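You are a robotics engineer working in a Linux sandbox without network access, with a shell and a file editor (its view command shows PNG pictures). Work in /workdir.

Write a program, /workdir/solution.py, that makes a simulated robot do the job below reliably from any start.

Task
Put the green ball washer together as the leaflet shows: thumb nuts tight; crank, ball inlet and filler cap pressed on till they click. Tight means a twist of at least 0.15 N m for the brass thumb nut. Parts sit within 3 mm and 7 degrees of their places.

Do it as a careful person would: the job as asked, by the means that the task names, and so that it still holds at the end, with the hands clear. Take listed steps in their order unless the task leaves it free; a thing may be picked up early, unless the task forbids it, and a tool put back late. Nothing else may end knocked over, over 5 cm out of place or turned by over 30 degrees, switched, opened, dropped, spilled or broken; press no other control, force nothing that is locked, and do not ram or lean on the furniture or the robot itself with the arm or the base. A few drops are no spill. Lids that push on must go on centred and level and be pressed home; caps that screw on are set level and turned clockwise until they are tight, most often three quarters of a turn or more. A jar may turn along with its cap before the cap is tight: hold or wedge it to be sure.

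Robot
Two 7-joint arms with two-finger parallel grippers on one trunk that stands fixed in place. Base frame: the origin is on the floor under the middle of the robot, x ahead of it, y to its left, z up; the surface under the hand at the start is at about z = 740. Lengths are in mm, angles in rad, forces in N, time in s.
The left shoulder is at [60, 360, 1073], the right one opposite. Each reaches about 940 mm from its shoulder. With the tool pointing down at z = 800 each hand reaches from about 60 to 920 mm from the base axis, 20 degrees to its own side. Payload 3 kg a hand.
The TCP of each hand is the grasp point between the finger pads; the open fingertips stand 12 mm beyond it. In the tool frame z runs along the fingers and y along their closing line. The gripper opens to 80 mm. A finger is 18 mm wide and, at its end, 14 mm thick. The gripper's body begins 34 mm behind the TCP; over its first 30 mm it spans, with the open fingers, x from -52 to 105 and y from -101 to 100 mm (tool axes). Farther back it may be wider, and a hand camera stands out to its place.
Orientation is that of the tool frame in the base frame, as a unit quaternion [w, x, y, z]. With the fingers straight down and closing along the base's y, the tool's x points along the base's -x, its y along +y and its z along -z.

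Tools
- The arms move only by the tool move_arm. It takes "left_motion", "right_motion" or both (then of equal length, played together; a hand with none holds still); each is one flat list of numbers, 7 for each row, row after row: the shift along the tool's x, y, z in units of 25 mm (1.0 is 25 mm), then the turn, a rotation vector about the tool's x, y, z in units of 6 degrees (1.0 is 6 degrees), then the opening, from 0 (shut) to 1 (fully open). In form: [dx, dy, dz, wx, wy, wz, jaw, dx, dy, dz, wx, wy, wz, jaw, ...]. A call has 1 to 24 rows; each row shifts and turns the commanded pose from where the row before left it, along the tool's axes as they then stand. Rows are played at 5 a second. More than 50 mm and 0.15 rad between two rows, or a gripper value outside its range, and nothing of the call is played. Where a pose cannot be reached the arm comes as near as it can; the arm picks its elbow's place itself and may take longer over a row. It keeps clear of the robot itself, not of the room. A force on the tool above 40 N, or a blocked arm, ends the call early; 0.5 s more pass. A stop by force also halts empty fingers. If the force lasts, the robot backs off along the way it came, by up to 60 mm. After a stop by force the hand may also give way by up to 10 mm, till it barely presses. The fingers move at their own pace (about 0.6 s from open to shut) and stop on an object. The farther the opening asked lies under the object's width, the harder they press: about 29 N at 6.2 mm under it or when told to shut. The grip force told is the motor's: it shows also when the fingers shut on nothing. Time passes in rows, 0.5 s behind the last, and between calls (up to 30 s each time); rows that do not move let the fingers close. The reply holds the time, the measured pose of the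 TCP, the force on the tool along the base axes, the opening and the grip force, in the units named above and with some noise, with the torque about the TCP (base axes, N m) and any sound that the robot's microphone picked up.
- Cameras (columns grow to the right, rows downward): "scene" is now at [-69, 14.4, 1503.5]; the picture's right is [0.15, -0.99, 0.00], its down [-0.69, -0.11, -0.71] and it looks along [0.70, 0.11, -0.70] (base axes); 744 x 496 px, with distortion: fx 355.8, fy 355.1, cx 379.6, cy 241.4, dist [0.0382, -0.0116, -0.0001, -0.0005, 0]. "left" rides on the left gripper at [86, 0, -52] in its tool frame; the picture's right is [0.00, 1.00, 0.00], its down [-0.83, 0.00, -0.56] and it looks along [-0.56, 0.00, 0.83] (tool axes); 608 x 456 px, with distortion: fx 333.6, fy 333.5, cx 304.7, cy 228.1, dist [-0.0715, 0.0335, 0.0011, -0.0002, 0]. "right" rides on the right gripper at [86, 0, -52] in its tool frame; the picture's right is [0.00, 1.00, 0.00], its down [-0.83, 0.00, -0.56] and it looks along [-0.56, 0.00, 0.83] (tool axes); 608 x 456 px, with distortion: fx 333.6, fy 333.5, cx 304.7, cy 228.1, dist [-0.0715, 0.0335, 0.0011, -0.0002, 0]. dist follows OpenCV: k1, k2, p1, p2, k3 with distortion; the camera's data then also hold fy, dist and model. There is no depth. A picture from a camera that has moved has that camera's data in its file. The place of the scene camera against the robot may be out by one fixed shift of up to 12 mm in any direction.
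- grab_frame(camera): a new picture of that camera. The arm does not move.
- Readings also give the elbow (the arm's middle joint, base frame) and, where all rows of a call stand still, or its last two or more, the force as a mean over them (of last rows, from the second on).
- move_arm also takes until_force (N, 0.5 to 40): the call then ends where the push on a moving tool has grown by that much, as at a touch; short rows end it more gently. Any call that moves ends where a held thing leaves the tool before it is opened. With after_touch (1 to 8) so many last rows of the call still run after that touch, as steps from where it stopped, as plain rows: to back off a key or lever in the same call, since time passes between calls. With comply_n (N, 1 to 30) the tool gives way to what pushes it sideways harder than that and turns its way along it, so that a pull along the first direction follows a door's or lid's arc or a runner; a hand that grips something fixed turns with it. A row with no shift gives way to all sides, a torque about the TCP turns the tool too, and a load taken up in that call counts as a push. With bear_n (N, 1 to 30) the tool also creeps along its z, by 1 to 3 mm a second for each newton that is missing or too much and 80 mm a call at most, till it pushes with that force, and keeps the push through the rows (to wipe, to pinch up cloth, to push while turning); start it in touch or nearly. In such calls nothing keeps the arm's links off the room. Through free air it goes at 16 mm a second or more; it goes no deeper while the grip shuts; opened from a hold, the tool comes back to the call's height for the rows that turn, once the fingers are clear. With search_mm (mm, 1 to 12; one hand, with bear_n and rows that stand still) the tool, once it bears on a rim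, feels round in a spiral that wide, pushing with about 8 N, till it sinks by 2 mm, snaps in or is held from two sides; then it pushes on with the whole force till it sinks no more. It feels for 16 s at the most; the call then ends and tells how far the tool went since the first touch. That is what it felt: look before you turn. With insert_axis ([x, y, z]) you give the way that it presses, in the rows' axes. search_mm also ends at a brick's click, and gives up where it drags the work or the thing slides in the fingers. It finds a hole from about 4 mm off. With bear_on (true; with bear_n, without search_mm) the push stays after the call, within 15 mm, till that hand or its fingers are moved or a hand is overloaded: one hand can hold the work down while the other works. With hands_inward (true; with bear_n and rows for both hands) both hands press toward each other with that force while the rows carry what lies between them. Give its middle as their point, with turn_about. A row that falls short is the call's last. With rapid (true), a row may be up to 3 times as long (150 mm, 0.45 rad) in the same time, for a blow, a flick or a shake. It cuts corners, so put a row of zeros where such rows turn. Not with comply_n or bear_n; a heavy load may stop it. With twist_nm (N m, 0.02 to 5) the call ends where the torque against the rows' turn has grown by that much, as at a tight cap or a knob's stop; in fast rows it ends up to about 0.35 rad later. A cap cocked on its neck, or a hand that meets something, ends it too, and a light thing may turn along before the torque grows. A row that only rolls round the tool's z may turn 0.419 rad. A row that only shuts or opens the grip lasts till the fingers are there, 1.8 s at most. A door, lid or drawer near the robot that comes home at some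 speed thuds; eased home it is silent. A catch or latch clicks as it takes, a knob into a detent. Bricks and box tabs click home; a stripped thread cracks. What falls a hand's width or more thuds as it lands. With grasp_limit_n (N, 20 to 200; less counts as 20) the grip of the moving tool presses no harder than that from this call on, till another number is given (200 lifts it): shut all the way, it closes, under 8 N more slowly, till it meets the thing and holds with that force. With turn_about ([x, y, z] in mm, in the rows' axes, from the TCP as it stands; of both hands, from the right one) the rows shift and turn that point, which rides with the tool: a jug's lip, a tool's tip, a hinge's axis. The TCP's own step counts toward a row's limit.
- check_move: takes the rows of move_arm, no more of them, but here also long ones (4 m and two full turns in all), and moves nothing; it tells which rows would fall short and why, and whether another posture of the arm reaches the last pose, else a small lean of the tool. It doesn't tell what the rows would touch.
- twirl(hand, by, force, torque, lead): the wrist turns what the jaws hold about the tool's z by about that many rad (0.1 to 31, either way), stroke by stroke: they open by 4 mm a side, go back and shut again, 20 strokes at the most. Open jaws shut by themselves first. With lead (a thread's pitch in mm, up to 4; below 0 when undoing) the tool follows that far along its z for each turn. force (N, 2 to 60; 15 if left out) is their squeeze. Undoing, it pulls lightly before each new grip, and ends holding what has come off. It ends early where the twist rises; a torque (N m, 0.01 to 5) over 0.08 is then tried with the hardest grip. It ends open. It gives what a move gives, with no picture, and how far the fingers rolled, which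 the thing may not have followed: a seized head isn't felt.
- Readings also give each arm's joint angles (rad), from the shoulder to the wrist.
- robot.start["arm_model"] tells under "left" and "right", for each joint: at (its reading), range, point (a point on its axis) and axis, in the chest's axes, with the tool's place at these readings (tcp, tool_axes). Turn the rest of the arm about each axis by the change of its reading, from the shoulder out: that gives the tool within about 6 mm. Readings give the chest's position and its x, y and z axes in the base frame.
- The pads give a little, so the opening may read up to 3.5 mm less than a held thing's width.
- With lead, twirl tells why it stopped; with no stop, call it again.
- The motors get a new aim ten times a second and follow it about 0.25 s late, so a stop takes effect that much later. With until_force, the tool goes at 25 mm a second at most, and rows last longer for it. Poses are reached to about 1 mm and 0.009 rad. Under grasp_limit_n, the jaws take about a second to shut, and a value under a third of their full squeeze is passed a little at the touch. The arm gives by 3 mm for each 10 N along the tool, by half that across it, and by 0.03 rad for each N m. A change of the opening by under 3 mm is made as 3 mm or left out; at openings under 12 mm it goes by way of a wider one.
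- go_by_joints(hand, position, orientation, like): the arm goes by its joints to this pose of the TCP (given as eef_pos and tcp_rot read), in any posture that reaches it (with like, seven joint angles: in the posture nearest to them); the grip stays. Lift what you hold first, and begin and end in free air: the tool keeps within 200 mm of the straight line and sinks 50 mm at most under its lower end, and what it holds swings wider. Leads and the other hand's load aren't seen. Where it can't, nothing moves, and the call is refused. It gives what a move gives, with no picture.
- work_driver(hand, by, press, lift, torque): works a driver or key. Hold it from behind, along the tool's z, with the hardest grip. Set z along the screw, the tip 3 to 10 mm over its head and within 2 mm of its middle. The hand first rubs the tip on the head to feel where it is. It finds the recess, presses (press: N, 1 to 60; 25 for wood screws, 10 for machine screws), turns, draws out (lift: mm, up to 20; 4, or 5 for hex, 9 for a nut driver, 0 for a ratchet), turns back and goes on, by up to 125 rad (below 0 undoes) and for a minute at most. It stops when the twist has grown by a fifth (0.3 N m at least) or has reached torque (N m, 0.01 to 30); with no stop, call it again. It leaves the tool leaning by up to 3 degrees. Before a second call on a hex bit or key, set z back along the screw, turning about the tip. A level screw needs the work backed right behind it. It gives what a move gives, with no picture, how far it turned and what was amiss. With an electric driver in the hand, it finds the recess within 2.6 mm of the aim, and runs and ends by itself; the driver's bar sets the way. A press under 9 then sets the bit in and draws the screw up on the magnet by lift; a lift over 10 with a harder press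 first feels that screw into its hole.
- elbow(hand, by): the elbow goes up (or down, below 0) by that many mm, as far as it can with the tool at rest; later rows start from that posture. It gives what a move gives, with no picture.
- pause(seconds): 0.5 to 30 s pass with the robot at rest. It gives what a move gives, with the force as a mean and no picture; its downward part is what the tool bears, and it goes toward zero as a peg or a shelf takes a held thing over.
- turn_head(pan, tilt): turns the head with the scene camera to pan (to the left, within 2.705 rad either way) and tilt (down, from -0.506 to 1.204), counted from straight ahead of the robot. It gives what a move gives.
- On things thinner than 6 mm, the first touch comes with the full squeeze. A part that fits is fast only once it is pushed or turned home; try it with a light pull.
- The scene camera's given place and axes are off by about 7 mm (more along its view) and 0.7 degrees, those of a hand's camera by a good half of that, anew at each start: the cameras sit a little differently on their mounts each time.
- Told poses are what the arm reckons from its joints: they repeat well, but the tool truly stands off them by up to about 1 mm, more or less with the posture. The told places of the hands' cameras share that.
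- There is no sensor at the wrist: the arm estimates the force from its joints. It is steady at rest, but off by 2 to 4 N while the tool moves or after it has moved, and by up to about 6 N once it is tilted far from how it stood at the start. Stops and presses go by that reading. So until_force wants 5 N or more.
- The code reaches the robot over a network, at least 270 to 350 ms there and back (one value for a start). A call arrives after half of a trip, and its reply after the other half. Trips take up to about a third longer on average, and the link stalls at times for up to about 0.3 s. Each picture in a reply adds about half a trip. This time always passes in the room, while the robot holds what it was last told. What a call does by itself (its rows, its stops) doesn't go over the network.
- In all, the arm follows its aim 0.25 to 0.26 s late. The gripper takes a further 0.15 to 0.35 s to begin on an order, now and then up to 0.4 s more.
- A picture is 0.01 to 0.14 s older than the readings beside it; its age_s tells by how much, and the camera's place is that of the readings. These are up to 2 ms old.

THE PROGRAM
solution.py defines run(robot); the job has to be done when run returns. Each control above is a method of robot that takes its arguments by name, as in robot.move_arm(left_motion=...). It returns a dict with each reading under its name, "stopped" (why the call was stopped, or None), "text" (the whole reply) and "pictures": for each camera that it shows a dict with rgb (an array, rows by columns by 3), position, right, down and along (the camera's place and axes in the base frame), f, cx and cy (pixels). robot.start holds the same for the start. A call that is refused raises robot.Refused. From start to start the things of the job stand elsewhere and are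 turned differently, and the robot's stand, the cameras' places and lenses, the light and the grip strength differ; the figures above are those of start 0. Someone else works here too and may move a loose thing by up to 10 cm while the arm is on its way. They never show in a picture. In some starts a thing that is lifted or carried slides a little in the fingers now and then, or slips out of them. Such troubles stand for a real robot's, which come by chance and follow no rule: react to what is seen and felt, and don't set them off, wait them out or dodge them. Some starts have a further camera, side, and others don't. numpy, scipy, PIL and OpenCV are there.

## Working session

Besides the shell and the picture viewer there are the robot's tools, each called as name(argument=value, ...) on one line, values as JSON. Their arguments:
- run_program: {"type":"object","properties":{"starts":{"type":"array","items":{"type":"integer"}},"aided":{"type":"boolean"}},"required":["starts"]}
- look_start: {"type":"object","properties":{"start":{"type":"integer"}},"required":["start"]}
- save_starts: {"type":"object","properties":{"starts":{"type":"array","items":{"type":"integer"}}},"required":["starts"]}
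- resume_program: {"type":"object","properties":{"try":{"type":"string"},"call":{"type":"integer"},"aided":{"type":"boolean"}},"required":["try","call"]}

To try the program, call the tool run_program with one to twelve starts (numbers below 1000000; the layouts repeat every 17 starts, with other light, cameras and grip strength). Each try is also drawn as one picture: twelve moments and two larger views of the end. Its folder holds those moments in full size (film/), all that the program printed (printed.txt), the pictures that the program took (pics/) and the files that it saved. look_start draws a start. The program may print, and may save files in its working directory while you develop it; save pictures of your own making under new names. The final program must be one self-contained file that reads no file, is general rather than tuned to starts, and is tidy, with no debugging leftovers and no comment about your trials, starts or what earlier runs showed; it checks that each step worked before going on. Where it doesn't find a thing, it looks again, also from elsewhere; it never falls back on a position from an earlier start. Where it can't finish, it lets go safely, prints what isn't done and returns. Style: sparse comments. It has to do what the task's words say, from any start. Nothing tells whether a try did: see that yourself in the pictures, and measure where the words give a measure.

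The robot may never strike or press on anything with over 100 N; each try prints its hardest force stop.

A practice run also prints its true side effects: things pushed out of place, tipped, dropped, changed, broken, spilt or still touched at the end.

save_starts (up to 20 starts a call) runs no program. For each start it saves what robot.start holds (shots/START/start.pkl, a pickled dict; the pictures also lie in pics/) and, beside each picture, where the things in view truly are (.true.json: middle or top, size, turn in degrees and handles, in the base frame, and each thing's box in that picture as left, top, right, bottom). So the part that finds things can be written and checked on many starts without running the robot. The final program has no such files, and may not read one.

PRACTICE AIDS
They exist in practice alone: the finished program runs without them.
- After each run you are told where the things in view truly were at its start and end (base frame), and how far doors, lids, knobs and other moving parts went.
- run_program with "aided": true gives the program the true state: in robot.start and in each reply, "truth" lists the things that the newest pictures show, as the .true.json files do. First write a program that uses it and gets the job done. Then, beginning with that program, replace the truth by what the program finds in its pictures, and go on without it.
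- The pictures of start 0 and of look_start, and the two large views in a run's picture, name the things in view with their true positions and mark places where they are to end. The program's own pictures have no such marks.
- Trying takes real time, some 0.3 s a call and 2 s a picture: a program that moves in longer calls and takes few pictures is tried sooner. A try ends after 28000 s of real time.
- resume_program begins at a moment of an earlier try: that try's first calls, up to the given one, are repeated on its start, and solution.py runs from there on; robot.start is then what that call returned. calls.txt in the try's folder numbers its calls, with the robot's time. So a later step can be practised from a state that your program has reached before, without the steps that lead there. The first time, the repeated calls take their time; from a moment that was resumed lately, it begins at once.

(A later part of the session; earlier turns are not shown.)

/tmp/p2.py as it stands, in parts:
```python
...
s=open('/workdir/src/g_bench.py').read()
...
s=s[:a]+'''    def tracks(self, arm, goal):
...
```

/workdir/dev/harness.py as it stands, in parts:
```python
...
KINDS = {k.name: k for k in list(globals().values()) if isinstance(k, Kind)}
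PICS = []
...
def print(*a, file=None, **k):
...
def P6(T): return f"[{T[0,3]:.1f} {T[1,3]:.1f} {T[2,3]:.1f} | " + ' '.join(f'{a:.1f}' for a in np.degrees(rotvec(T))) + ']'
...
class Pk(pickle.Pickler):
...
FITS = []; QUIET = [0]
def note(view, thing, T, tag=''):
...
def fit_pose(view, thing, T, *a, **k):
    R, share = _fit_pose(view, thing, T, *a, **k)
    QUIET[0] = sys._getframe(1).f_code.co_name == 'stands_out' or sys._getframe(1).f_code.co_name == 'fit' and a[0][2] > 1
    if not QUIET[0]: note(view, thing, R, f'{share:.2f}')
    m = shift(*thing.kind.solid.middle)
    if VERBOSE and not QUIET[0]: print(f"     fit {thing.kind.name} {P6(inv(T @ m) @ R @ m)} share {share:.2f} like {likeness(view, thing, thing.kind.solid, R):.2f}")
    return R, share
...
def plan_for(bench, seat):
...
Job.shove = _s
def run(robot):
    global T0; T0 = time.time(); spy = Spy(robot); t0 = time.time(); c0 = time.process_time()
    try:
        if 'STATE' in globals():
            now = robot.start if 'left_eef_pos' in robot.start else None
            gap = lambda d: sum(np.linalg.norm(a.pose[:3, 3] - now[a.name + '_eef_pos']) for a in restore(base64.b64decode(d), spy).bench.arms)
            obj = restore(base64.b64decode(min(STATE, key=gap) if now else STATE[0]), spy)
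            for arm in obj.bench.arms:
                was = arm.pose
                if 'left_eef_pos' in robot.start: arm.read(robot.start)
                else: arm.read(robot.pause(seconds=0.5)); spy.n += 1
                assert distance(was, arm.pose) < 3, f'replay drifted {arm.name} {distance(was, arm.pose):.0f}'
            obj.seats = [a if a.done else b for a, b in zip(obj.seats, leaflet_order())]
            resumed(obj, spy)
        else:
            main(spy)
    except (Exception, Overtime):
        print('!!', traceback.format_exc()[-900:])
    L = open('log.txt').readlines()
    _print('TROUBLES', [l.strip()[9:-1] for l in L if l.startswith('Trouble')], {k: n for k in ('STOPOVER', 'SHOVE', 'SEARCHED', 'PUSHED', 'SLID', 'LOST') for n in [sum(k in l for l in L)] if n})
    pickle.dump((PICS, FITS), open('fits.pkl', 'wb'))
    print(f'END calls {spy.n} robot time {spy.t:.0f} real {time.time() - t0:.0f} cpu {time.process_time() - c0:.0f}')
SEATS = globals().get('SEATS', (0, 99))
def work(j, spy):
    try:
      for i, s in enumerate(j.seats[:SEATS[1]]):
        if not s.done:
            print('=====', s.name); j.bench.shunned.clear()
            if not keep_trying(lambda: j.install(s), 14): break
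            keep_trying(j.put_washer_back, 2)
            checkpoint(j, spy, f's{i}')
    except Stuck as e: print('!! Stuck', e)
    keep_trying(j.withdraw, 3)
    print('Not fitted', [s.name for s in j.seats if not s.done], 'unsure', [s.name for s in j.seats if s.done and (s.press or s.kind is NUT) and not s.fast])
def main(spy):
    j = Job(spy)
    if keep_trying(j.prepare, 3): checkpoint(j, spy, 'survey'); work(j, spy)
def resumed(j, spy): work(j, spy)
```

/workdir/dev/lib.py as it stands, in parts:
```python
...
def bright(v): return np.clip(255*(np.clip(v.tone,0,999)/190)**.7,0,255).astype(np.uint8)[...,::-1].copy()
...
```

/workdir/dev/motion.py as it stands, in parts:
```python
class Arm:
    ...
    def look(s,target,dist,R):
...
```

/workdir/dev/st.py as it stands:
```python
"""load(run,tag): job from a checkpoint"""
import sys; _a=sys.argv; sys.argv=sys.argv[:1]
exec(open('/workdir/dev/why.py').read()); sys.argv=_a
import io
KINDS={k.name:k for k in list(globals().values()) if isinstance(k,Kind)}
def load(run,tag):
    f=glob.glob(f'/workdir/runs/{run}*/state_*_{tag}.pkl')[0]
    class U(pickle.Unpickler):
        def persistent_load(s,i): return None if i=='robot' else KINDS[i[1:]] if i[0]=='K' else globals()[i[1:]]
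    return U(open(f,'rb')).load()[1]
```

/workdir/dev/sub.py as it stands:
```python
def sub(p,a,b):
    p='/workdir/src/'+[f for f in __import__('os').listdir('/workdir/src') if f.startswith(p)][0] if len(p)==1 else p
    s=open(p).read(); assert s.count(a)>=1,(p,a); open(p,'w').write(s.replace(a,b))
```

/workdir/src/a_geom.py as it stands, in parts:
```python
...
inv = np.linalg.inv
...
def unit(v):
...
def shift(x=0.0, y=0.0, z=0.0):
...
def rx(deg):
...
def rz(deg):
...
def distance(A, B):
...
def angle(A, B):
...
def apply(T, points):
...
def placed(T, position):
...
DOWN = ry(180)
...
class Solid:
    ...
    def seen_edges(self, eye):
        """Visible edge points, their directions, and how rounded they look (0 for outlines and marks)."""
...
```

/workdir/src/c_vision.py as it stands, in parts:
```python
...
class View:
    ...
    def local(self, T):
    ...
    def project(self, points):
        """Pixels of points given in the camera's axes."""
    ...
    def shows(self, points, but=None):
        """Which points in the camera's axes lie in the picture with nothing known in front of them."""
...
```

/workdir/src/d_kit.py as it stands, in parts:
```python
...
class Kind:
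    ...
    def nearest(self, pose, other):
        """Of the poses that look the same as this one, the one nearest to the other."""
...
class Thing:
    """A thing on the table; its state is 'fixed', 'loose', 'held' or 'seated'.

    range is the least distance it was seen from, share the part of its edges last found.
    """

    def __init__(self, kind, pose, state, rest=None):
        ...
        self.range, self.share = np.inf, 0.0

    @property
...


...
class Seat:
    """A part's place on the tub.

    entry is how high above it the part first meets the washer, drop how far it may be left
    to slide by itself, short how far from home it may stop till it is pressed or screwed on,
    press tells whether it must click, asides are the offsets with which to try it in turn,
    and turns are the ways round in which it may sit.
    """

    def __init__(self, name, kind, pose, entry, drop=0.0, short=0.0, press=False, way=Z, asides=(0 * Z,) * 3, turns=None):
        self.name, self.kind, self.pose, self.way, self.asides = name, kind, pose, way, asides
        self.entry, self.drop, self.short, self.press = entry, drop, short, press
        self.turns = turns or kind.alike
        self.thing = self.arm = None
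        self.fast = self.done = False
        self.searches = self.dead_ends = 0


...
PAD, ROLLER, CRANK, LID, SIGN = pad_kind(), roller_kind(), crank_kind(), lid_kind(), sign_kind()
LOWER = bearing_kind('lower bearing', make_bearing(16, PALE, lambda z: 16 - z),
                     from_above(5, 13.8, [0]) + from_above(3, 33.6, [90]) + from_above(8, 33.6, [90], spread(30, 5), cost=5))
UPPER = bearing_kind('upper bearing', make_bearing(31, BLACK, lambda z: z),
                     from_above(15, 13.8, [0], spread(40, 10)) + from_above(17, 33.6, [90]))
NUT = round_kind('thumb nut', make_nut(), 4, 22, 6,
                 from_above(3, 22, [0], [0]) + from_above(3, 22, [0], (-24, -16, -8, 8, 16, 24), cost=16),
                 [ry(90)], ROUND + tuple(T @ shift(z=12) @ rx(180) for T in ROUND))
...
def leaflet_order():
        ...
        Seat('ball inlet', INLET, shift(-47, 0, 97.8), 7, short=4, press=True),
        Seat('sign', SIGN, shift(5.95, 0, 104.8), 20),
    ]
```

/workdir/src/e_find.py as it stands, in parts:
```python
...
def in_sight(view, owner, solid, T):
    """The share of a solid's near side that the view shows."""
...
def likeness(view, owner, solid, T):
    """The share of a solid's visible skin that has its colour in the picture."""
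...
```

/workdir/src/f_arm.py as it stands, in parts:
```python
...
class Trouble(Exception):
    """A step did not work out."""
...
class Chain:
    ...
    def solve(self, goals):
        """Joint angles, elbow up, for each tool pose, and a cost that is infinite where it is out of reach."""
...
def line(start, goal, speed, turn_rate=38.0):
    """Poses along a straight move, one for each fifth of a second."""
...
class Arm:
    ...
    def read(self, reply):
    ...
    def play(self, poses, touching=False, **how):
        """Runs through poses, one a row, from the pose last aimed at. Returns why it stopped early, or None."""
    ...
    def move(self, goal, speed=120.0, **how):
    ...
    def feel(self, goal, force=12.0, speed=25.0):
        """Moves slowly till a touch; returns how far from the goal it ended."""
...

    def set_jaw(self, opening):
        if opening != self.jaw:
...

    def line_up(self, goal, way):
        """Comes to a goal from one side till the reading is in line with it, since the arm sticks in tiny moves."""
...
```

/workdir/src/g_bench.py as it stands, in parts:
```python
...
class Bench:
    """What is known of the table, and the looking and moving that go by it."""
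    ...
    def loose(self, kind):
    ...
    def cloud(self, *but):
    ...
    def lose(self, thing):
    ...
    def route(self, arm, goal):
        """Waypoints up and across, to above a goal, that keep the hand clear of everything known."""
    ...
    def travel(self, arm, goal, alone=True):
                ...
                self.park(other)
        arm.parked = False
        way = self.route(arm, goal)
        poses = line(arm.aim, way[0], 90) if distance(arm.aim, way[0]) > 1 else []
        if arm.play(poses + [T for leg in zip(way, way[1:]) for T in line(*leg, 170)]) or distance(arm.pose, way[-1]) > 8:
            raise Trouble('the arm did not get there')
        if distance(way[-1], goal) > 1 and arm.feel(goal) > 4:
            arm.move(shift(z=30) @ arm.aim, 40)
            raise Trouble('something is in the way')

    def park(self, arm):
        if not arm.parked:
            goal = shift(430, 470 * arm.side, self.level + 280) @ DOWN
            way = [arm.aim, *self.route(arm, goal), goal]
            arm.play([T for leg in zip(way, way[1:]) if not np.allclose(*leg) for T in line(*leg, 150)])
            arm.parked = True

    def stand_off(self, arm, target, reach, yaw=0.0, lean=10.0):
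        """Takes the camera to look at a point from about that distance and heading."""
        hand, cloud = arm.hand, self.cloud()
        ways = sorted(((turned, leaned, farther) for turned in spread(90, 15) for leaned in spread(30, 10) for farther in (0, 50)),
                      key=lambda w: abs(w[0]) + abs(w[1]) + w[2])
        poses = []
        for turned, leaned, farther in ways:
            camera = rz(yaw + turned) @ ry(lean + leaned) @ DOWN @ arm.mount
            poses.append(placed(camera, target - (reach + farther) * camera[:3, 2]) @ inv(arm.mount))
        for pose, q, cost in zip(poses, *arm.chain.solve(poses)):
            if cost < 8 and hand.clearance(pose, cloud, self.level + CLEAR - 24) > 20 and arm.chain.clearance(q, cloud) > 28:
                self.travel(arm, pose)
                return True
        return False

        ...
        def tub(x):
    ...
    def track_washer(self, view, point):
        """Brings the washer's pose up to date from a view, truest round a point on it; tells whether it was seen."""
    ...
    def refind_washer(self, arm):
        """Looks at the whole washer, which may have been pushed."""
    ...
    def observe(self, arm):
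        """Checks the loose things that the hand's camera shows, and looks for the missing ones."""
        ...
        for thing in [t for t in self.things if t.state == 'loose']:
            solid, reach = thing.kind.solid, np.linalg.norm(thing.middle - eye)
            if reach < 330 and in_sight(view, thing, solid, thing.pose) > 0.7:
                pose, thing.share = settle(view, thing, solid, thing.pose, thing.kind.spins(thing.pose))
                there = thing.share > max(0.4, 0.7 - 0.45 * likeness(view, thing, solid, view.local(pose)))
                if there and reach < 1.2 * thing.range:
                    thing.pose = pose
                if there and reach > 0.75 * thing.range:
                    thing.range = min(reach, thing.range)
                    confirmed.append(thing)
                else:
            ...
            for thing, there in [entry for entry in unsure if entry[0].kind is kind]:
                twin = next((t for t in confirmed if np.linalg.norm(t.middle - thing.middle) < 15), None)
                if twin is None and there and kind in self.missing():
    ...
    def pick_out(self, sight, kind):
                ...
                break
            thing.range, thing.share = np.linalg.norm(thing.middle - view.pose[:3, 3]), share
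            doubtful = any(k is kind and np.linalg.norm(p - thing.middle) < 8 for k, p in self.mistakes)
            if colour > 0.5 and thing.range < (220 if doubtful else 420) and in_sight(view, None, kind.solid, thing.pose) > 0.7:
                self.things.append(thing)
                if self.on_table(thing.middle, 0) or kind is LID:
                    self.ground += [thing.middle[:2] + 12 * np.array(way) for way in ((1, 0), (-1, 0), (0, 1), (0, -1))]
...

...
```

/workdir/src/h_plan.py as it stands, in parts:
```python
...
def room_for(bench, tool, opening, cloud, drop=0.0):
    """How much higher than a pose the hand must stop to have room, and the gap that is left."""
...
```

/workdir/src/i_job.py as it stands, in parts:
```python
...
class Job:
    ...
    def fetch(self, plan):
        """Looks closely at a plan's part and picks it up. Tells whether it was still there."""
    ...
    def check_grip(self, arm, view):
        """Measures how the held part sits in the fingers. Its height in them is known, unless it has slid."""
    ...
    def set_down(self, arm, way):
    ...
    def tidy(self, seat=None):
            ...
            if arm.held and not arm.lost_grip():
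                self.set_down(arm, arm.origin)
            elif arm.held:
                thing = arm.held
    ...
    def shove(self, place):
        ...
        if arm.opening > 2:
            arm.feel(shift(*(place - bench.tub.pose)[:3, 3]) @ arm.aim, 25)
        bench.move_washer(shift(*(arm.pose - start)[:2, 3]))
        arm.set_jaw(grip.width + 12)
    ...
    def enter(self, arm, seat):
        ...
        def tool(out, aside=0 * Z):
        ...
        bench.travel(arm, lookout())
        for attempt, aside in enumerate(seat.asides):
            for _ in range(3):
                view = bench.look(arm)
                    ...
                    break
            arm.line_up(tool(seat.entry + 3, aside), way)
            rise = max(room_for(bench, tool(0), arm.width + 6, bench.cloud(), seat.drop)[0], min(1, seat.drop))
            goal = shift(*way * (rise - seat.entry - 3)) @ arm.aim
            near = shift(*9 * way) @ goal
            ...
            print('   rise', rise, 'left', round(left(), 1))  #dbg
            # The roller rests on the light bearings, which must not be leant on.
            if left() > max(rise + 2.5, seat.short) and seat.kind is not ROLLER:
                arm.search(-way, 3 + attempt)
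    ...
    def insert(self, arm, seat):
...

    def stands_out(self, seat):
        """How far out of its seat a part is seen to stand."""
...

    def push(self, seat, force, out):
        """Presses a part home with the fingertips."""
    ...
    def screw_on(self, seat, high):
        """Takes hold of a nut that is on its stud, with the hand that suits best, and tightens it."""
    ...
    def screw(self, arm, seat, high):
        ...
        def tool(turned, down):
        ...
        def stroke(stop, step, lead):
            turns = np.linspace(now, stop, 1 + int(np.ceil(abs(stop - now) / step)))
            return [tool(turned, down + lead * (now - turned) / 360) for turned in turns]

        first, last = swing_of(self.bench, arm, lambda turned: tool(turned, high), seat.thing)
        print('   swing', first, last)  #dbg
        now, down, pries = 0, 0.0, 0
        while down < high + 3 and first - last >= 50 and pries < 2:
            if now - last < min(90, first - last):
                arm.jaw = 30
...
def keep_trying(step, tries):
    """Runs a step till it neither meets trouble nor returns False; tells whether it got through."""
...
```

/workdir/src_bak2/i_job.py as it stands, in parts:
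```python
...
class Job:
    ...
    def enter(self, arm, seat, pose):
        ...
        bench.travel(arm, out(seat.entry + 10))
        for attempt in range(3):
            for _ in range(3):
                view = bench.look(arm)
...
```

```bash
cd /workdir; cat > /tmp/e1.py <<'E'
exec(open('/workdir/dev/sub.py').read())
# --- observe: partial views count as farther
sub('g','''            solid, reach = thing.kind.solid, np.linalg.norm(thing.middle - eye)
            if reach < 330 and in_sight(view, thing, solid, thing.pose) > 0.7:
''','''            solid, reach = thing.kind.solid, np.linalg.norm(thing.middle - eye)
            shown = in_sight(view, thing, solid, thing.pose) if reach < 330 else 0
            if shown > 0.7:
''')
sub('g','''                if there and reach > 0.75 * thing.range:
                    thing.range = min(reach, thing.range)
''','''                if there and reach / shown ** 3 > 0.75 * thing.range:
                    thing.range = min(reach / shown ** 3, thing.range)
''')
sub('g','''np.linalg.norm(t.middle - thing.middle) < 15), None)''','''np.linalg.norm(t.middle - thing.middle) < max(15, kind.solid.radius / 3)), None)''')
sub('g','''            thing.range, thing.share = np.linalg.norm(thing.middle - view.pose[:3, 3]), share
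            doubtful = any(k is kind and np.linalg.norm(p - thing.middle) < 8 for k, p in self.mistakes)
            if colour > 0.5 and thing.range < (220 if doubtful else 420) and in_sight(view, None, kind.solid, thing.pose) > 0.7:
                self.things.append(thing)
''','''            reach, shown = np.linalg.norm(thing.middle - view.pose[:3, 3]), in_sight(view, None, kind.solid, thing.pose)
            doubtful = any(k is kind and np.linalg.norm(p - thing.middle) < 8 for k, p in self.mistakes)
            if colour > 0.5 and reach < (220 if doubtful else 420) and shown > 0.7:
                thing.range, thing.share = reach / shown ** 3, share
                self.things.append(thing)
''')
sub('d','''    range is the least distance it was seen from, share the part of its edges last found.''','''    range is the least distance it was seen from (more, if only in part), share the part of its edges last found.''')
# --- unwinding
sub('f','''    def set_jaw(self, opening):''','''    def swing(self, goal):
        """Goes to a pose by the joints, into the usual posture."""
        x, y, z, w = Rotation.from_matrix(goal[:3, :3]).as_quat().tolist()
        try:
            self.read(self.robot.go_by_joints(hand=self.name, position=goal[:3, 3].tolist(), orientation=[w, x, y, z],
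                                              like=self.chain.solve(goal)[0][0].tolist()))
        except self.robot.Refused as refusal:
            raise Trouble(f'a move was refused: {refusal}') from None
        self.aim = self.pose

    def set_jaw(self, opening):''')
sub('g','''        arm.parked = False
        way = self.route(arm, goal)
        poses = line(arm.aim, way[0], 90) if distance(arm.aim, way[0]) > 1 else []
        if arm.play(poses + [T for leg in zip(way, way[1:]) for T in line(*leg, 170)]) or distance(arm.pose, way[-1]) > 8:
            raise Trouble('the arm did not get there')
        if distance(way[-1], goal) > 1 and arm.feel(goal) > 4:
            arm.move(shift(z=30) @ arm.aim, 40)
            raise Trouble('something is in the way')

    def park(self, arm):
        if not arm.parked:
            goal = shift(430, 470 * arm.side, self.level + 280) @ DOWN
            way = [arm.aim, *self.route(arm, goal), goal]
            arm.play([T for leg in zip(way, way[1:]) if not np.allclose(*leg) for T in line(*leg, 150)])
            arm.parked = True
''','''        arm.parked = False
        for again in (True, False):
            way = self.route(arm, goal)
            poses = line(arm.aim, way[0], 90) if distance(arm.aim, way[0]) > 1 else []
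            stopped = arm.play(poses + [T for leg in zip(way, way[1:]) for T in line(*leg, 170)])
            if stopped != 'fell short' or not again:
                break
            self.unwind(arm)
        if stopped:
            raise Trouble('the arm did not get there')
        if distance(way[-1], goal) > 1 and arm.feel(goal) > 4:
            arm.move(shift(z=30) @ arm.aim, 40)
            raise Trouble('something is in the way')

    def parking(self, arm):
        return shift(430, 470 * arm.side, self.level + 280) @ DOWN

    def park(self, arm):
        if not arm.parked:
            way = [arm.aim, *self.route(arm, self.parking(arm)), self.parking(arm)]
            if arm.play([T for leg in zip(way, way[1:]) if not np.allclose(*leg) for T in line(*leg, 150)]) == 'fell short':
                self.unwind(arm)
            arm.parked = True

    def unwind(self, arm):
        """Frees an arm that has run into the ends of its joints: well up, then by the joints to its parking place."""
        arm.move(shift(z=max(0, self.level + 310 - arm.aim[2, 3])) @ arm.aim, 60)
        if arm.pose[2, 3] > self.level + 250:
            arm.swing(self.parking(arm))
''')
# --- seats
sub('d','''    entry is how high above it the part first meets the washer, drop how far it may be left
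    to slide by itself, short how far from home it may stop till it is pressed or screwed on,
    press tells whether it must click, asides are the offsets with which to try it in turn,
    and turns are the ways round in which it may sit.
    """

    def __init__(self, name, kind, pose, entry, drop=0.0, short=0.0, press=False, way=Z, asides=(0 * Z,) * 3, turns=None):
        self.name, self.kind, self.pose, self.way, self.asides = name, kind, pose, way, asides
        self.entry, self.drop, self.short, self.press = entry, drop, short, press
        self.turns = turns or kind.alike
''','''    entry is how high above it the part first meets the washer, gap and drop how far at least and
    at most it is left to slide by itself, short how far from home it may stop till it is pressed
    or screwed on, press tells whether it must click, asides are the offsets with which to try it
    in turn, turns are the ways round in which it may sit and faults the ways it may sit wrongly.
    """

    def __init__(self, name, kind, pose, entry, gap=0.0, drop=0.0, short=0.0, press=False, way=Z,
                 asides=(0 * Z,), turns=None, faults=()):
        self.name, self.kind, self.pose, self.way, self.asides = name, kind, pose, way, asides
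        self.entry, self.gap, self.drop, self.short, self.press = entry, gap, drop, short, press
        self.turns, self.faults = turns or kind.alike, faults
''')
sub('d','self.searches = self.dead_ends = 0','self.tries = self.searches = self.dead_ends = 0')
sub('d','''    return [
        *(Seat(f'{end} brush pad', PAD, rz(yaw) @ shift(81.3, 0, 38.5), 62, drop=24) for end, yaw in (('far', 0), ('near', 180))),
        *(Seat(f'{side} lower bearing', LOWER, shift(-0.4, 52.5 * y, 52), 48, drop=16) for side, y in sides),
        Seat('roller', ROLLER, shift(z=67.4), 38, drop=4, asides=np.outer((0, 1.3, -1.3, 2.5, -2.5), Y)),
        *(Seat(f'{side} upper bearing', UPPER, shift(-0.4, 52.5 * y, 68), 32, drop=10, asides=np.outer((0.5, 1.4, 2.3), y * Y))
          for side, y in sides),
''','''    one_edge_out = [shift(0, 25 * y) @ rz(-yaw * y) @ shift(0, -25 * y) for _, y in sides for yaw in (12, 22)]
    return [
        *(Seat(f'{end} brush pad', PAD, rz(yaw) @ shift(81.3, 0, 38.5), 62, 1, 24, faults=one_edge_out)
          for end, yaw in (('far', 0), ('near', 180))),
        *(Seat(f'{side} lower bearing', LOWER, shift(-0.4, 52.5 * y, 52), 48, 1, 16, faults=[shift(z=16) @ rx(180)])
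          for side, y in sides),
        # The roller is let go before it touches the light bearings, which must not be leant on.
        Seat('roller', ROLLER, shift(z=67.4), 38, 8, 8, asides=np.outer((0, 1.3, -1.3, 2.5, -2.5), Y),
             faults=[rz(180), *(shift(0, 2 * y, 4.3) @ rx(4.7 * y) for _, y in sides)]),
        *(Seat(f'{side} upper bearing', UPPER, shift(-0.4, 52.5 * y, 68), 32, 1, 10, asides=np.outer((0.5, 1.4, 2.3), y * Y))
          for side, y in sides),
''')
sub('d',"shift(5.95, 0, 104.8), 20),","shift(5.95, 0, 104.8), 20, short=12),")
sub('i','''        for attempt, aside in enumerate(seat.asides):
''','''        for attempt in range(3):
''')
sub('i','''            arm.line_up(tool(seat.entry + 3, aside), way)
            rise = max(room_for(bench, tool(0), arm.width + 6, bench.cloud(), seat.drop)[0], min(1, seat.drop))
''','''            arm.line_up(tool(seat.entry + 3, seat.asides[seat.tries % len(seat.asides)]), way)
            seat.tries += 1
            rise = max(room_for(bench, tool(0), arm.width + 6, bench.cloud(), seat.drop)[0], seat.gap)
''')
sub('i','''            # The roller rests on the light bearings, which must not be leant on.
''','')
a=open('/workdir/src/i_job.py').read()
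i,j=a.index('    def stands_out'),a.index('    def push')
a=a[:i]+'''    def inspect(self, seat):
        """The pose in which a part is seen at its seat. That it sits wrongly is only believed from a second view."""
        bench, arm, thing, solid = self.bench, seat.arm, seat.thing, seat.kind.solid

        def fit(guess, doubt):
            T = view.local(guess)
            about = placed(view.local(bench.tub.pose), apply(T, solid.middle))
            T, share = fit_pose(view, thing, T, (*0.5 + 2.5 * np.abs(seat.way), 1, 1, 1), (5, 3, 2), about)
            return share + likeness(view, thing, solid, T) - doubt, view.pose @ T

        for yaw in (None, 0, 60, -60):
            thing.pose = self.home(seat)
            if yaw is None or bench.stand_off(arm, thing.middle, 190, yaw):
                view = bench.look(arm)
                if not bench.track_washer(view, seat.pose[:3, 3]) and yaw == 0:
                    bench.refind_washer(arm)
                    continue
                fits = [fit(self.home(seat, out), 0.004 * out) for out in np.arange(0, max(seat.drop, seat.short) + 5, 4)]
                square = bench.tub.pose @ placed(seat.usual, seat.pose[:3, 3])
                fits += [fit(square @ fault, 0.06) for fault in seat.faults]
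                score, pose = max(fits, key=lambda f: f[0])
                note(view, thing, view.local(pose), 'seat')  #dbg
                print('   seated', round(score, 2), P6(inv(self.home(seat) @ shift(*solid.middle)) @ pose @ shift(*solid.middle)), seat.fast, np.round([f[0] for f in fits[len(fits) - len(seat.faults):]], 2))  #dbg
                if seat.fast or score > 1.3 and (yaw is not None or self.in_line(seat, pose)):
                    return pose
        bench.lose(thing)
        seat.thing = None
        raise Trouble(f'the {seat.name} is not in its seat')

    def height(self, seat, pose):
        """How far out of its seat a part stands at a pose."""
        middle = seat.kind.solid.middle
        return (apply(pose, middle) - apply(self.home(seat), middle)) @ self.bench.tub.pose[:3, :3] @ seat.way

    def in_line(self, seat, pose):
        home = self.home(seat)
        return angle(seat.kind.nearest(pose, home), home) < 3.2 and self.height(seat, pose) > -3.3

    def secure(self, seat):
        """Sees that a part is home, pressing or turning it if need be. One that stays out counts as loose again."""
        fastened = seat.press or seat.kind is NUT
        for force in (28, 36, 0) if seat.press else (10, 15, 0):
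            pose = self.inspect(seat)
            out, in_line = self.height(seat, pose), self.in_line(seat, pose)
            if seat.fast or in_line and out < 2.2 and not (fastened and force):
                seat.done = True
                return
            if not force or not in_line and not fastened or seat.kind is ROLLER:
                break
            if seat.kind is NUT:
                self.screw_on(seat, max(out, 0))
            else:
                self.push(seat, force, max(out, 0))
        seat.thing.pose, seat.thing.state = pose, 'loose'
        raise Trouble(f'the {seat.name} does not sit right')

'''+a[j:]
open('/workdir/src/i_job.py','w').write(a)
sub('d',"self.turns, self.faults = turns or kind.alike, faults","self.usual, self.turns, self.faults = pose, turns or kind.alike, faults")
sub('i',"square = bench.tub.pose @ placed(seat.usual, seat.pose[:3, 3])\n                fits += [fit(square @ fault, 0.06) for fault in seat.faults]","fits += [fit(bench.tub.pose @ seat.usual @ fault, 0.06) for fault in seat.faults]")
# --- put back by the part's pose; shove harder
sub('i','''                self.set_down(arm, arm.origin)
''','''                arm.origin = arm.origin._replace(tool=arm.origin.pose @ inv(arm.grip))
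                self.set_down(arm, arm.origin)
''')
sub('i','''            arm.feel(shift(*(place - bench.tub.pose)[:3, 3]) @ arm.aim, 25)
''','''            step = (place - bench.tub.pose)[:3, 3]
            arm.feel(shift(*step + 5 * unit(step)) @ arm.aim, 36, 12)
''')
E
python3 /tmp/e1.py; sed -i "s/'stands_out' or/'fit' and sys._getframe(2).f_code.co_name in ('inspect', '<listcomp>') or/" dev/harness.py; grep -n "QUIET\[0\] =" dev/harness.py; cat dev/build.py; cat dev/mc.py | head -120
```

```text
65:    QUIET[0] = sys._getframe(1).f_code.co_name == 'fit' and sys._getframe(2).f_code.co_name in ('inspect', '<listcomp>') or sys._getframe(1).f_code.co_name == 'fit' and a[0][2] > 1
"""build.py [final] | [extra.py ...] [state.pkl]"""
import sys,glob,base64
src='\n\n'.join(open(f).read().strip('\n')+'\n' for f in sorted(glob.glob('/workdir/src/*.py')))
if sys.argv[1:]==['final']: src='\n'.join(l for l in src.split('\n') if not l.endswith('#dbg'))
else:
    src+='\n\n'+open('/workdir/dev/harness.py').read()
    for a in sys.argv[1:]:
        src+='\n\n'+(f"STATE = globals().get('STATE', []) + [{base64.b64encode(open(a,'rb').read())!r}]\n" if a.endswith('.pkl') else open(a).read())
open('/workdir/solution.py','w').write(src); compile(src,'solution.py','exec'); print(len(src.split('\n')),'lines')
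"""mc.py mode n seed: planning under noise / moved / dropped parts"""
exec(open('/workdir/dev/tp.py').read().split("if __name__")[0])
mode,n,seed=sys.argv[1],int(sys.argv[2]),int(sys.argv[3])
def free(b,t,pose,gap):
    m=apply(pose,t.kind.solid.middle)
    return b.on_table(m,0) and cKDTree(b.cloud(t,t.rest)[:,:2]).query(apply(pose,t.kind.solid.cloud)[:,:2])[0].min()>gap
def case(k):
    rng=np.random.default_rng(k); st=k%17; j=world(st); b=j.bench
    dz=rng.normal(0,.8); b.level+=dz
    for t in b.things:
        N=shift(*t.middle)@shift(*rng.normal(0,1,2),dz)@rz(rng.normal(0,1.5 if t.state=='loose' else .3))@shift(*-t.middle)
        t.pose=N@t.pose
        if t.rest: t.rest.pose=N@t.rest.pose
    i=rng.integers(0,len(j.seats))
    if len(sys.argv)>4: i=rng.choice(eval(sys.argv[4]))
    for seat in j.seats[:i]:
        t=min(b.loose(seat.kind),key=lambda t:t.middle[0]+rng.normal(0,40))
        if t.rest: b.things.append(t.rest); t.rest=None
        t.pose,t.state=b.tub.pose@seat.pose,'seated'
    seat=j.seats[i]; L=b.loose(seat.kind); t=L[rng.integers(len(L))]
    b.things=[u for u in b.things if u not in L or u is t or seat.kind is NUT and rng.random()<.5]
    if mode!='noise':
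        if mode=='drop' and t.rest: b.things.append(t.rest); t.rest=None
        for _ in range(300):
            if mode=='move':
                a=rng.uniform(0,6.28); N=shift(*rng.uniform(60,100)*np.array([np.cos(a),np.sin(a)])); pose=N@t.pose
            else:
                stands=[s for s in t.kind.stands if s.rest is None]; s=stands[rng.integers(len(stands))].pose
                f=rng.random(); p=(t.middle*(1-f)+f*(b.tub.pose@seat.pose)[:3,3])[:2]+rng.normal(0,22,2)
                pose=shift(*p,b.level)@rz(rng.uniform(0,360))@shift(*-apply(s,t.kind.solid.middle)[:2])@s
            if free(b,t,pose,15 if mode=='move' else 3): break
        t.pose=pose
        if t.rest: t.rest.pose=N@t.rest.pose
    seat.thing=t
    return j,seat,t
if __name__=='__main__':
  bad=0
  for k in range(seed,seed+n):
    j,seat,t=case(k); b=j.bench; out=[]; t0=time.time()
    near=min((cKDTree(apply(u.pose,u.kind.solid.cloud)[:,:2]).query(apply(t.pose,t.kind.solid.cloud)[:,:2])[0].min(),u.kind.name) for u in b.standing() if u is not t and u is not t.rest)
    desc=f"{k} L{k%17} {t.kind.name} {t.middle[:2].round()} up {np.round(t.pose[2,:3]).astype(int)} yaw {heading(t.pose):.0f} near {near[1]} {near[0]:.0f}"
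    carry_out(b,seat,out); fail='NONE' in out[-1] or 'LOOP' in out[-1]; bad+=fail
    print('BAD' if fail else 'ok ',desc,f'{time.time()-t0:.0f}s',' '.join(out),flush=True)
  print('failed',bad,'of',n)
```

```bash
cd /workdir; cat dev/ob.py dev/show.py; sed -n 1,40p dev/why.py; cat dev/base.py; python3 --version
```

```text
"""replay helpers: j,b,arm=at(run,tag,call)"""
exec(open('/workdir/dev/st.py').read())
def picfile(run,call):
    d=glob.glob(f'/workdir/runs/{run}*')[0]
    pics,fits=pickle.load(open(d+'/fits.pkl','rb'))
    files=[f[:-4] for f in sorted(glob.glob(d+'/pics/*.png'),key=lambda f:int(f.split('/')[-1].split('_')[0])) if not f.split('/')[-1].startswith('000')]
    return dict(zip(pics[::-1],files[::-1]))[call]
def at(run,tag,call,opening=80):
    j=load(run,tag); b=j.bench; f=picfile(run,call)
    for t in b.things: t.__dict__.setdefault('share',0)
    class Fake:
        def grab_frame(s,camera):
            p=json.load(open(f+'.json')); p['rgb']=cv2.imread(f+'.png')[...,::-1].copy(); return {'pictures':{camera:p}}
    b.robot=Fake(); arm=b.arms[f.endswith('right')]; arm.opening=opening
    return j,b,arm
def draw(view,things,path='/workdir/v/a.png',k=1.5):
    view.name=''; cv2.imwrite(path,overlay(view,[(t.kind.solid,view.local(t.pose)) for t in things],k=k,whole=True))
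"""show.py RUN call[w|c] ... : overlays of the fits made in those pictures (w whole picture, c colour classes)"""
exec(open('/workdir/dev/lib.py').read())
KINDS={k.name:k for k in list(globals().values()) if isinstance(k,Kind)}
def load_run(run):
    d=glob.glob(f'/workdir/runs/{run}*')[0]
    pics,fits=pickle.load(open(d+'/fits.pkl','rb'))
    files=[f[:-4] for f in sorted(glob.glob(d+'/pics/*.png'),key=lambda f:int(f.split('/')[-1].split('_')[0])) if not f.split('/')[-1].startswith('000')]
    return dict(zip(pics[::-1],files[::-1])),fits
def view_of(files,fits,no):
    v=loadv(files[no],False); v.name=str(no); v.no=no
    for n,k,T,tag,bl in fits:
        if n==no: v.blockers=[(k2,KINDS[k2].solid if k2 in KINDS else FINGER,B) for k2,B in bl]; break
    return v
if __name__=='__main__':
    files,fits=load_run(sys.argv[1]); ims=[]; n=len(sys.argv)-2; size=760 if n<=2 else 600 if n<=6 else 420
    for a in sys.argv[2:]:
        no=int(a.rstrip('wcnl')); v=view_of(files,fits,no)
        mine=[f for f in fits if f[0]==no]
        if 'l' in a: mine=mine[-1:]
        if 'c' in a: ims.append(cv2.resize(PAL[v.colours][::-1,::-1],None,fx=size/608,fy=size/608,interpolation=cv2.INTER_NEAREST)); continue
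        pts=[]
        for _,k,T,tag,bl in mine:
            v.blockers=[(k2,KINDS[k2].solid if k2 in KINDS else FINGER,B) for k2,B in bl]
            q=apply(T,KINDS[k].solid.seen_edges(inv(T)[:3,3])[0]); pts.append(v.project(q[v.shows(q,'me')]))
        uv=np.concatenate(pts) if pts else np.zeros((0,2))
        lo,hi=(np.zeros(2),v.size*1.) if 'w' in a or not len(uv) else (uv.min(0)-25,uv.max(0)+25)
        k=size/(hi-lo).max()
        im=cv2.warpAffine(bright(v),np.array([[-k,0,hi[0]*k],[0,-k,hi[1]*k]]),tuple(((hi-lo)*k).astype(int)),flags=cv2.INTER_CUBIC)
        if 'n' not in a:
            for p in uv: cv2.circle(im,tuple(np.round((hi-p)*k*16).astype(int)),8 if k<2 else 13,(0,0,255),-1,cv2.LINE_AA,4)
        cv2.putText(im,a+' '+' '.join(f[3] for f in mine[-2:]),(3,14),0,.5,(0,255,255),1); ims.append(im)
    mont(ims,min(n,2 if n in (2,4) else 3 if n<=9 else 4),'/workdir/v/a.png')
import sys; sys.argv=sys.argv[:1]
exec(open('/workdir/dev/tp.py').read())
def why(thing,grips,top=12):
    k=thing.kind; cloud=b.cloud(thing); print(k.name,P6(thing.pose)); res=[]
    tools=[(g,thing.pose@T@g.pose) for g in grips for T in k.alike]; tools=[(g,T) for g,T in tools if T[2,2]<-.5 and abs(T[2,1])<.3]
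    for arm in b.arms:
        q,c=arm.chain.solve([T for g,T in tools]); c2=arm.chain.solve([shift(z=90)@T for g,T in tools])[1]
        for (g,T),qq,c,c2 in zip(tools,q,c,c2):
            if np.isfinite(c):
                h=bare_hand(round(g.width+12)); gaps={t.kind.name:round(float(h.clearance(T,apply(t.pose,t.kind.solid.cloud),0,12)),1) for t in b.standing() if t is not thing}
                res.append((min(gaps.values()),arm.name,round(c,1),round(c2,1),g.width,P6(T@DOWN),{a:v for a,v in gaps.items() if v<12},'table',round(apply(T,h.corners)[:,2].min()-740,1),'wrist',round(min(99,arm.chain.clearance(qq,cloud)))))
    for r in sorted(res,key=lambda r:-r[0])[:top]: print('  ',*r)
    print(len(res),'reachable')
import numpy as np, cv2, json, pickle
from scipy.spatial.transform import Rotation as Rot

def Rz(a): return Rot.from_euler('z',a).as_matrix()
def Ry(a): return Rot.from_euler('y',a).as_matrix()
def Rx(a): return Rot.from_euler('x',a).as_matrix()
DOWN=np.diag([-1.,1.,-1.])
def q2R(q): return Rot.from_quat([q[1],q[2],q[3],q[0]]).as_matrix()
def R2q(R):
    q=Rot.from_matrix(R).as_quat(); return [q[3],q[0],q[1],q[2]]
class Cam:
    def __init__(s,p):
        s.rgb=p.get('rgb'); s.pos=np.array(p['position'],float)
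        s.R=np.array([p['right'],p['down'],p['along']],float).T
        u,_,vt=np.linalg.svd(s.R); s.R=u@vt
        s.K=np.array([[p['f'],0,p['cx']],[0,p.get('fy',p['f']),p['cy']],[0,0,1.]])
        s.dist=np.array(p.get('dist',[0]*5),float)
    def proj(s,P):
        P=np.asarray(P,float); sh=P.shape[:-1]
        q=(P.reshape(-1,3)-s.pos)@s.R
        x=q[:,0]/q[:,2]; y=q[:,1]/q[:,2]; r2=x*x+y*y; k1,k2,p1,p2,k3=s.dist
        g=1+k1*r2+k2*r2*r2+k3*r2**3
        xd=x*g+2*p1*x*y+p2*(r2+2*x*x); yd=y*g+p1*(r2+2*y*y)+2*p2*x*y
        return np.stack([s.K[0,0]*xd+s.K[0,2],s.K[1,1]*yd+s.K[1,2]],-1).reshape(*sh,2)
    def ray(s,uv):
        uv=np.asarray(uv,float); n=cv2.undistortPoints(uv.reshape(-1,1,2),s.K,s.dist).reshape(-1,2)
        d=np.c_[n,np.ones(len(n))]@s.R.T
        return (d/np.linalg.norm(d,axis=1,keepdims=True)).reshape(*uv.shape[:-1],3)
    def onz(s,uv,z):
        d=s.ray(uv); return s.pos+d*((z-s.pos[2])/d[...,2:3])
def load(path):
    p=json.load(open(path+'.json')); p['rgb']=cv2.imread(path+'.png')[...,::-1].copy(); return Cam(p)
def tri(cams,uvs):
    A=np.zeros((3,3)); b=np.zeros(3)
    for c,uv in zip(cams,uvs):
        d=c.ray(np.array(uv,float)); M=np.eye(3)-np.outer(d,d); A+=M; b+=M@c.pos
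    return np.linalg.solve(A,b)
Python 3.13.15
```

```bash
cd /workdir; cat > /tmp/e2.py <<'E'
exec(open('/workdir/dev/sub.py').read())
H='/workdir/dev/harness.py'
a=open(H).read()
i=a.index("    QUIET[0] = sys._getframe(1)"); j=a.index('\n',i)
a=a[:i]+"    QUIET[0] = sys._getframe(1).f_code.co_name == 'fit' and (sys._getframe(2).f_code.co_name == 'inspect' or max(a[0][:3]) > 1.6)"+a[j:]
a=a.replace("def run(robot):\n","""CASES = []; JOB = []
_look = Bench.look
def _l(self, arm):
    if JOB and sys._getframe(1).f_code.co_name != 'calibrate':
        b = io.BytesIO(); Pk(b).dump((JOB[0], arm, sys._getframe(1).f_locals.get('seat'))); CASES.append((self.robot.n + 1, sys._getframe(1).f_code.co_name, b.getvalue()))
    return _look(self, arm)
Bench.look = _l
def run(robot):
""")
a=a.replace("    pickle.dump((PICS, FITS), open('fits.pkl', 'wb'))\n","    pickle.dump((PICS, FITS), open('fits.pkl', 'wb')); pickle.dump(CASES, open('cases.pkl', 'wb'))\n")
a=a.replace("    j = Job(spy)\n","    j = Job(spy); JOB[:] = [j]\n").replace("def resumed(j, spy): work(j, spy)","def resumed(j, spy): JOB[:] = [j]; work(j, spy)")
a=a.replace("    except Stuck as e: print('!! Stuck', e)\n","      extra(j)\n    except Stuck as e: print('!! Stuck', e)\n")
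a=a.replace("def work(j, spy):","def extra(j): pass\ndef work(j, spy):")
open(H,'w').write(a)
E
python3 /tmp/e2.py
cat > /tmp/x.py <<'E'
SEATS=(0,5)
def extra(j):
    print('===== signtest')
    b=j.bench; seat=j.seats[-1]
    def go():
        if not b.loose(SIGN):
            for yaw in (0,-40,40,-90):
                for p in HUNCH[-1:]:
                    if b.stand_off(b.arms[0],p,200,yaw): b.observe(b.arms[0])
            return
        plan=plan_for(b,seat)
        if plan and plan.stop.seated and j.fetch(plan):
            arm=plan.arm
            b.travel(arm,shift(z=40)@plan.stop.tool); j.check_grip(arm,b.look(arm))
    keep_trying(go,1)
HUNCH=[]
_sp=spotted
def spotted(view,matches):
    _sp(view,matches)
    HUNCH.extend(m.thing.middle for m in matches if m.thing.kind is SIGN and m.colour+m.share>0.95 and in_sight(view,None,SIGN.solid,m.thing.pose)>0.8)
E
python3 dev/build.py /tmp/x.py
cat > dev/cs.py <<'E'
"""for no,who,(job,arm,seat) in cases(run): replay of looks"""
exec(open('/workdir/dev/st.py').read())
sys.path.insert(0,'/workdir/dev'); from tru import truth
def cases(run,who=None,nos=None):
    for d in sorted(glob.glob(f'/workdir/runs/{run}*')):
        pics,_=pickle.load(open(d+'/fits.pkl','rb'))
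        files=[f[:-4] for f in sorted(glob.glob(d+'/pics/*.png'),key=lambda f:int(f.split('/')[-1].split('_')[0])) if not f.split('/')[-1].startswith('000')]
        files=dict(zip(pics[::-1],files[::-1]))
        for no,caller,data in pickle.load(open(d+'/cases.pkl','rb')):
            if who and caller not in who or nos and no not in nos or no not in files: continue
            class Fake:
                f=files[no]
                def grab_frame(s,camera):
                    p=json.load(open(s.f+'.json')); p['rgb']=cv2.imread(s.f+'.png')[...,::-1].copy(); return {'pictures':{camera:p}}
            class U(pickle.Unpickler):
                def persistent_load(s,i): return Fake() if i=='robot' else KINDS[i[1:]] if i[0]=='K' else globals()[i[1:]]
            yield int(d.split('start')[-1]),no,caller,*U(io.BytesIO(data)).load()
def crop(v,items,size=420,text='',me=None,margin=25,colours=False):
    pts=[]
    for solid,T in items:
        q=apply(T,solid.seen_edges(inv(T)[:3,3])[0]); pts.append(v.project(q[v.shows(q,me)]))
    uv=np.concatenate(pts); al=np.concatenate([v.project(apply(T,s.corners)) for s,T in items])
    lo,hi=al.min(0)-margin,al.max(0)+margin; k=size/(hi-lo).max()
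    im=cv2.warpAffine(PAL[v.colours] if colours else bright(v),np.array([[-k,0,hi[0]*k],[0,-k,hi[1]*k]]),(size,size),flags=cv2.INTER_NEAREST if colours else cv2.INTER_CUBIC)
    for P,c in zip(pts,((0,0,255),(0,255,0),(255,0,255))):
        for p in P: cv2.circle(im,tuple(np.round((hi-p)*k*16).astype(int)),11,c,-1,cv2.LINE_AA,4)
    cv2.putText(im,text,(3,14),0,.45,(0,255,255),1); return im
E
```

```text
2388 lines
```

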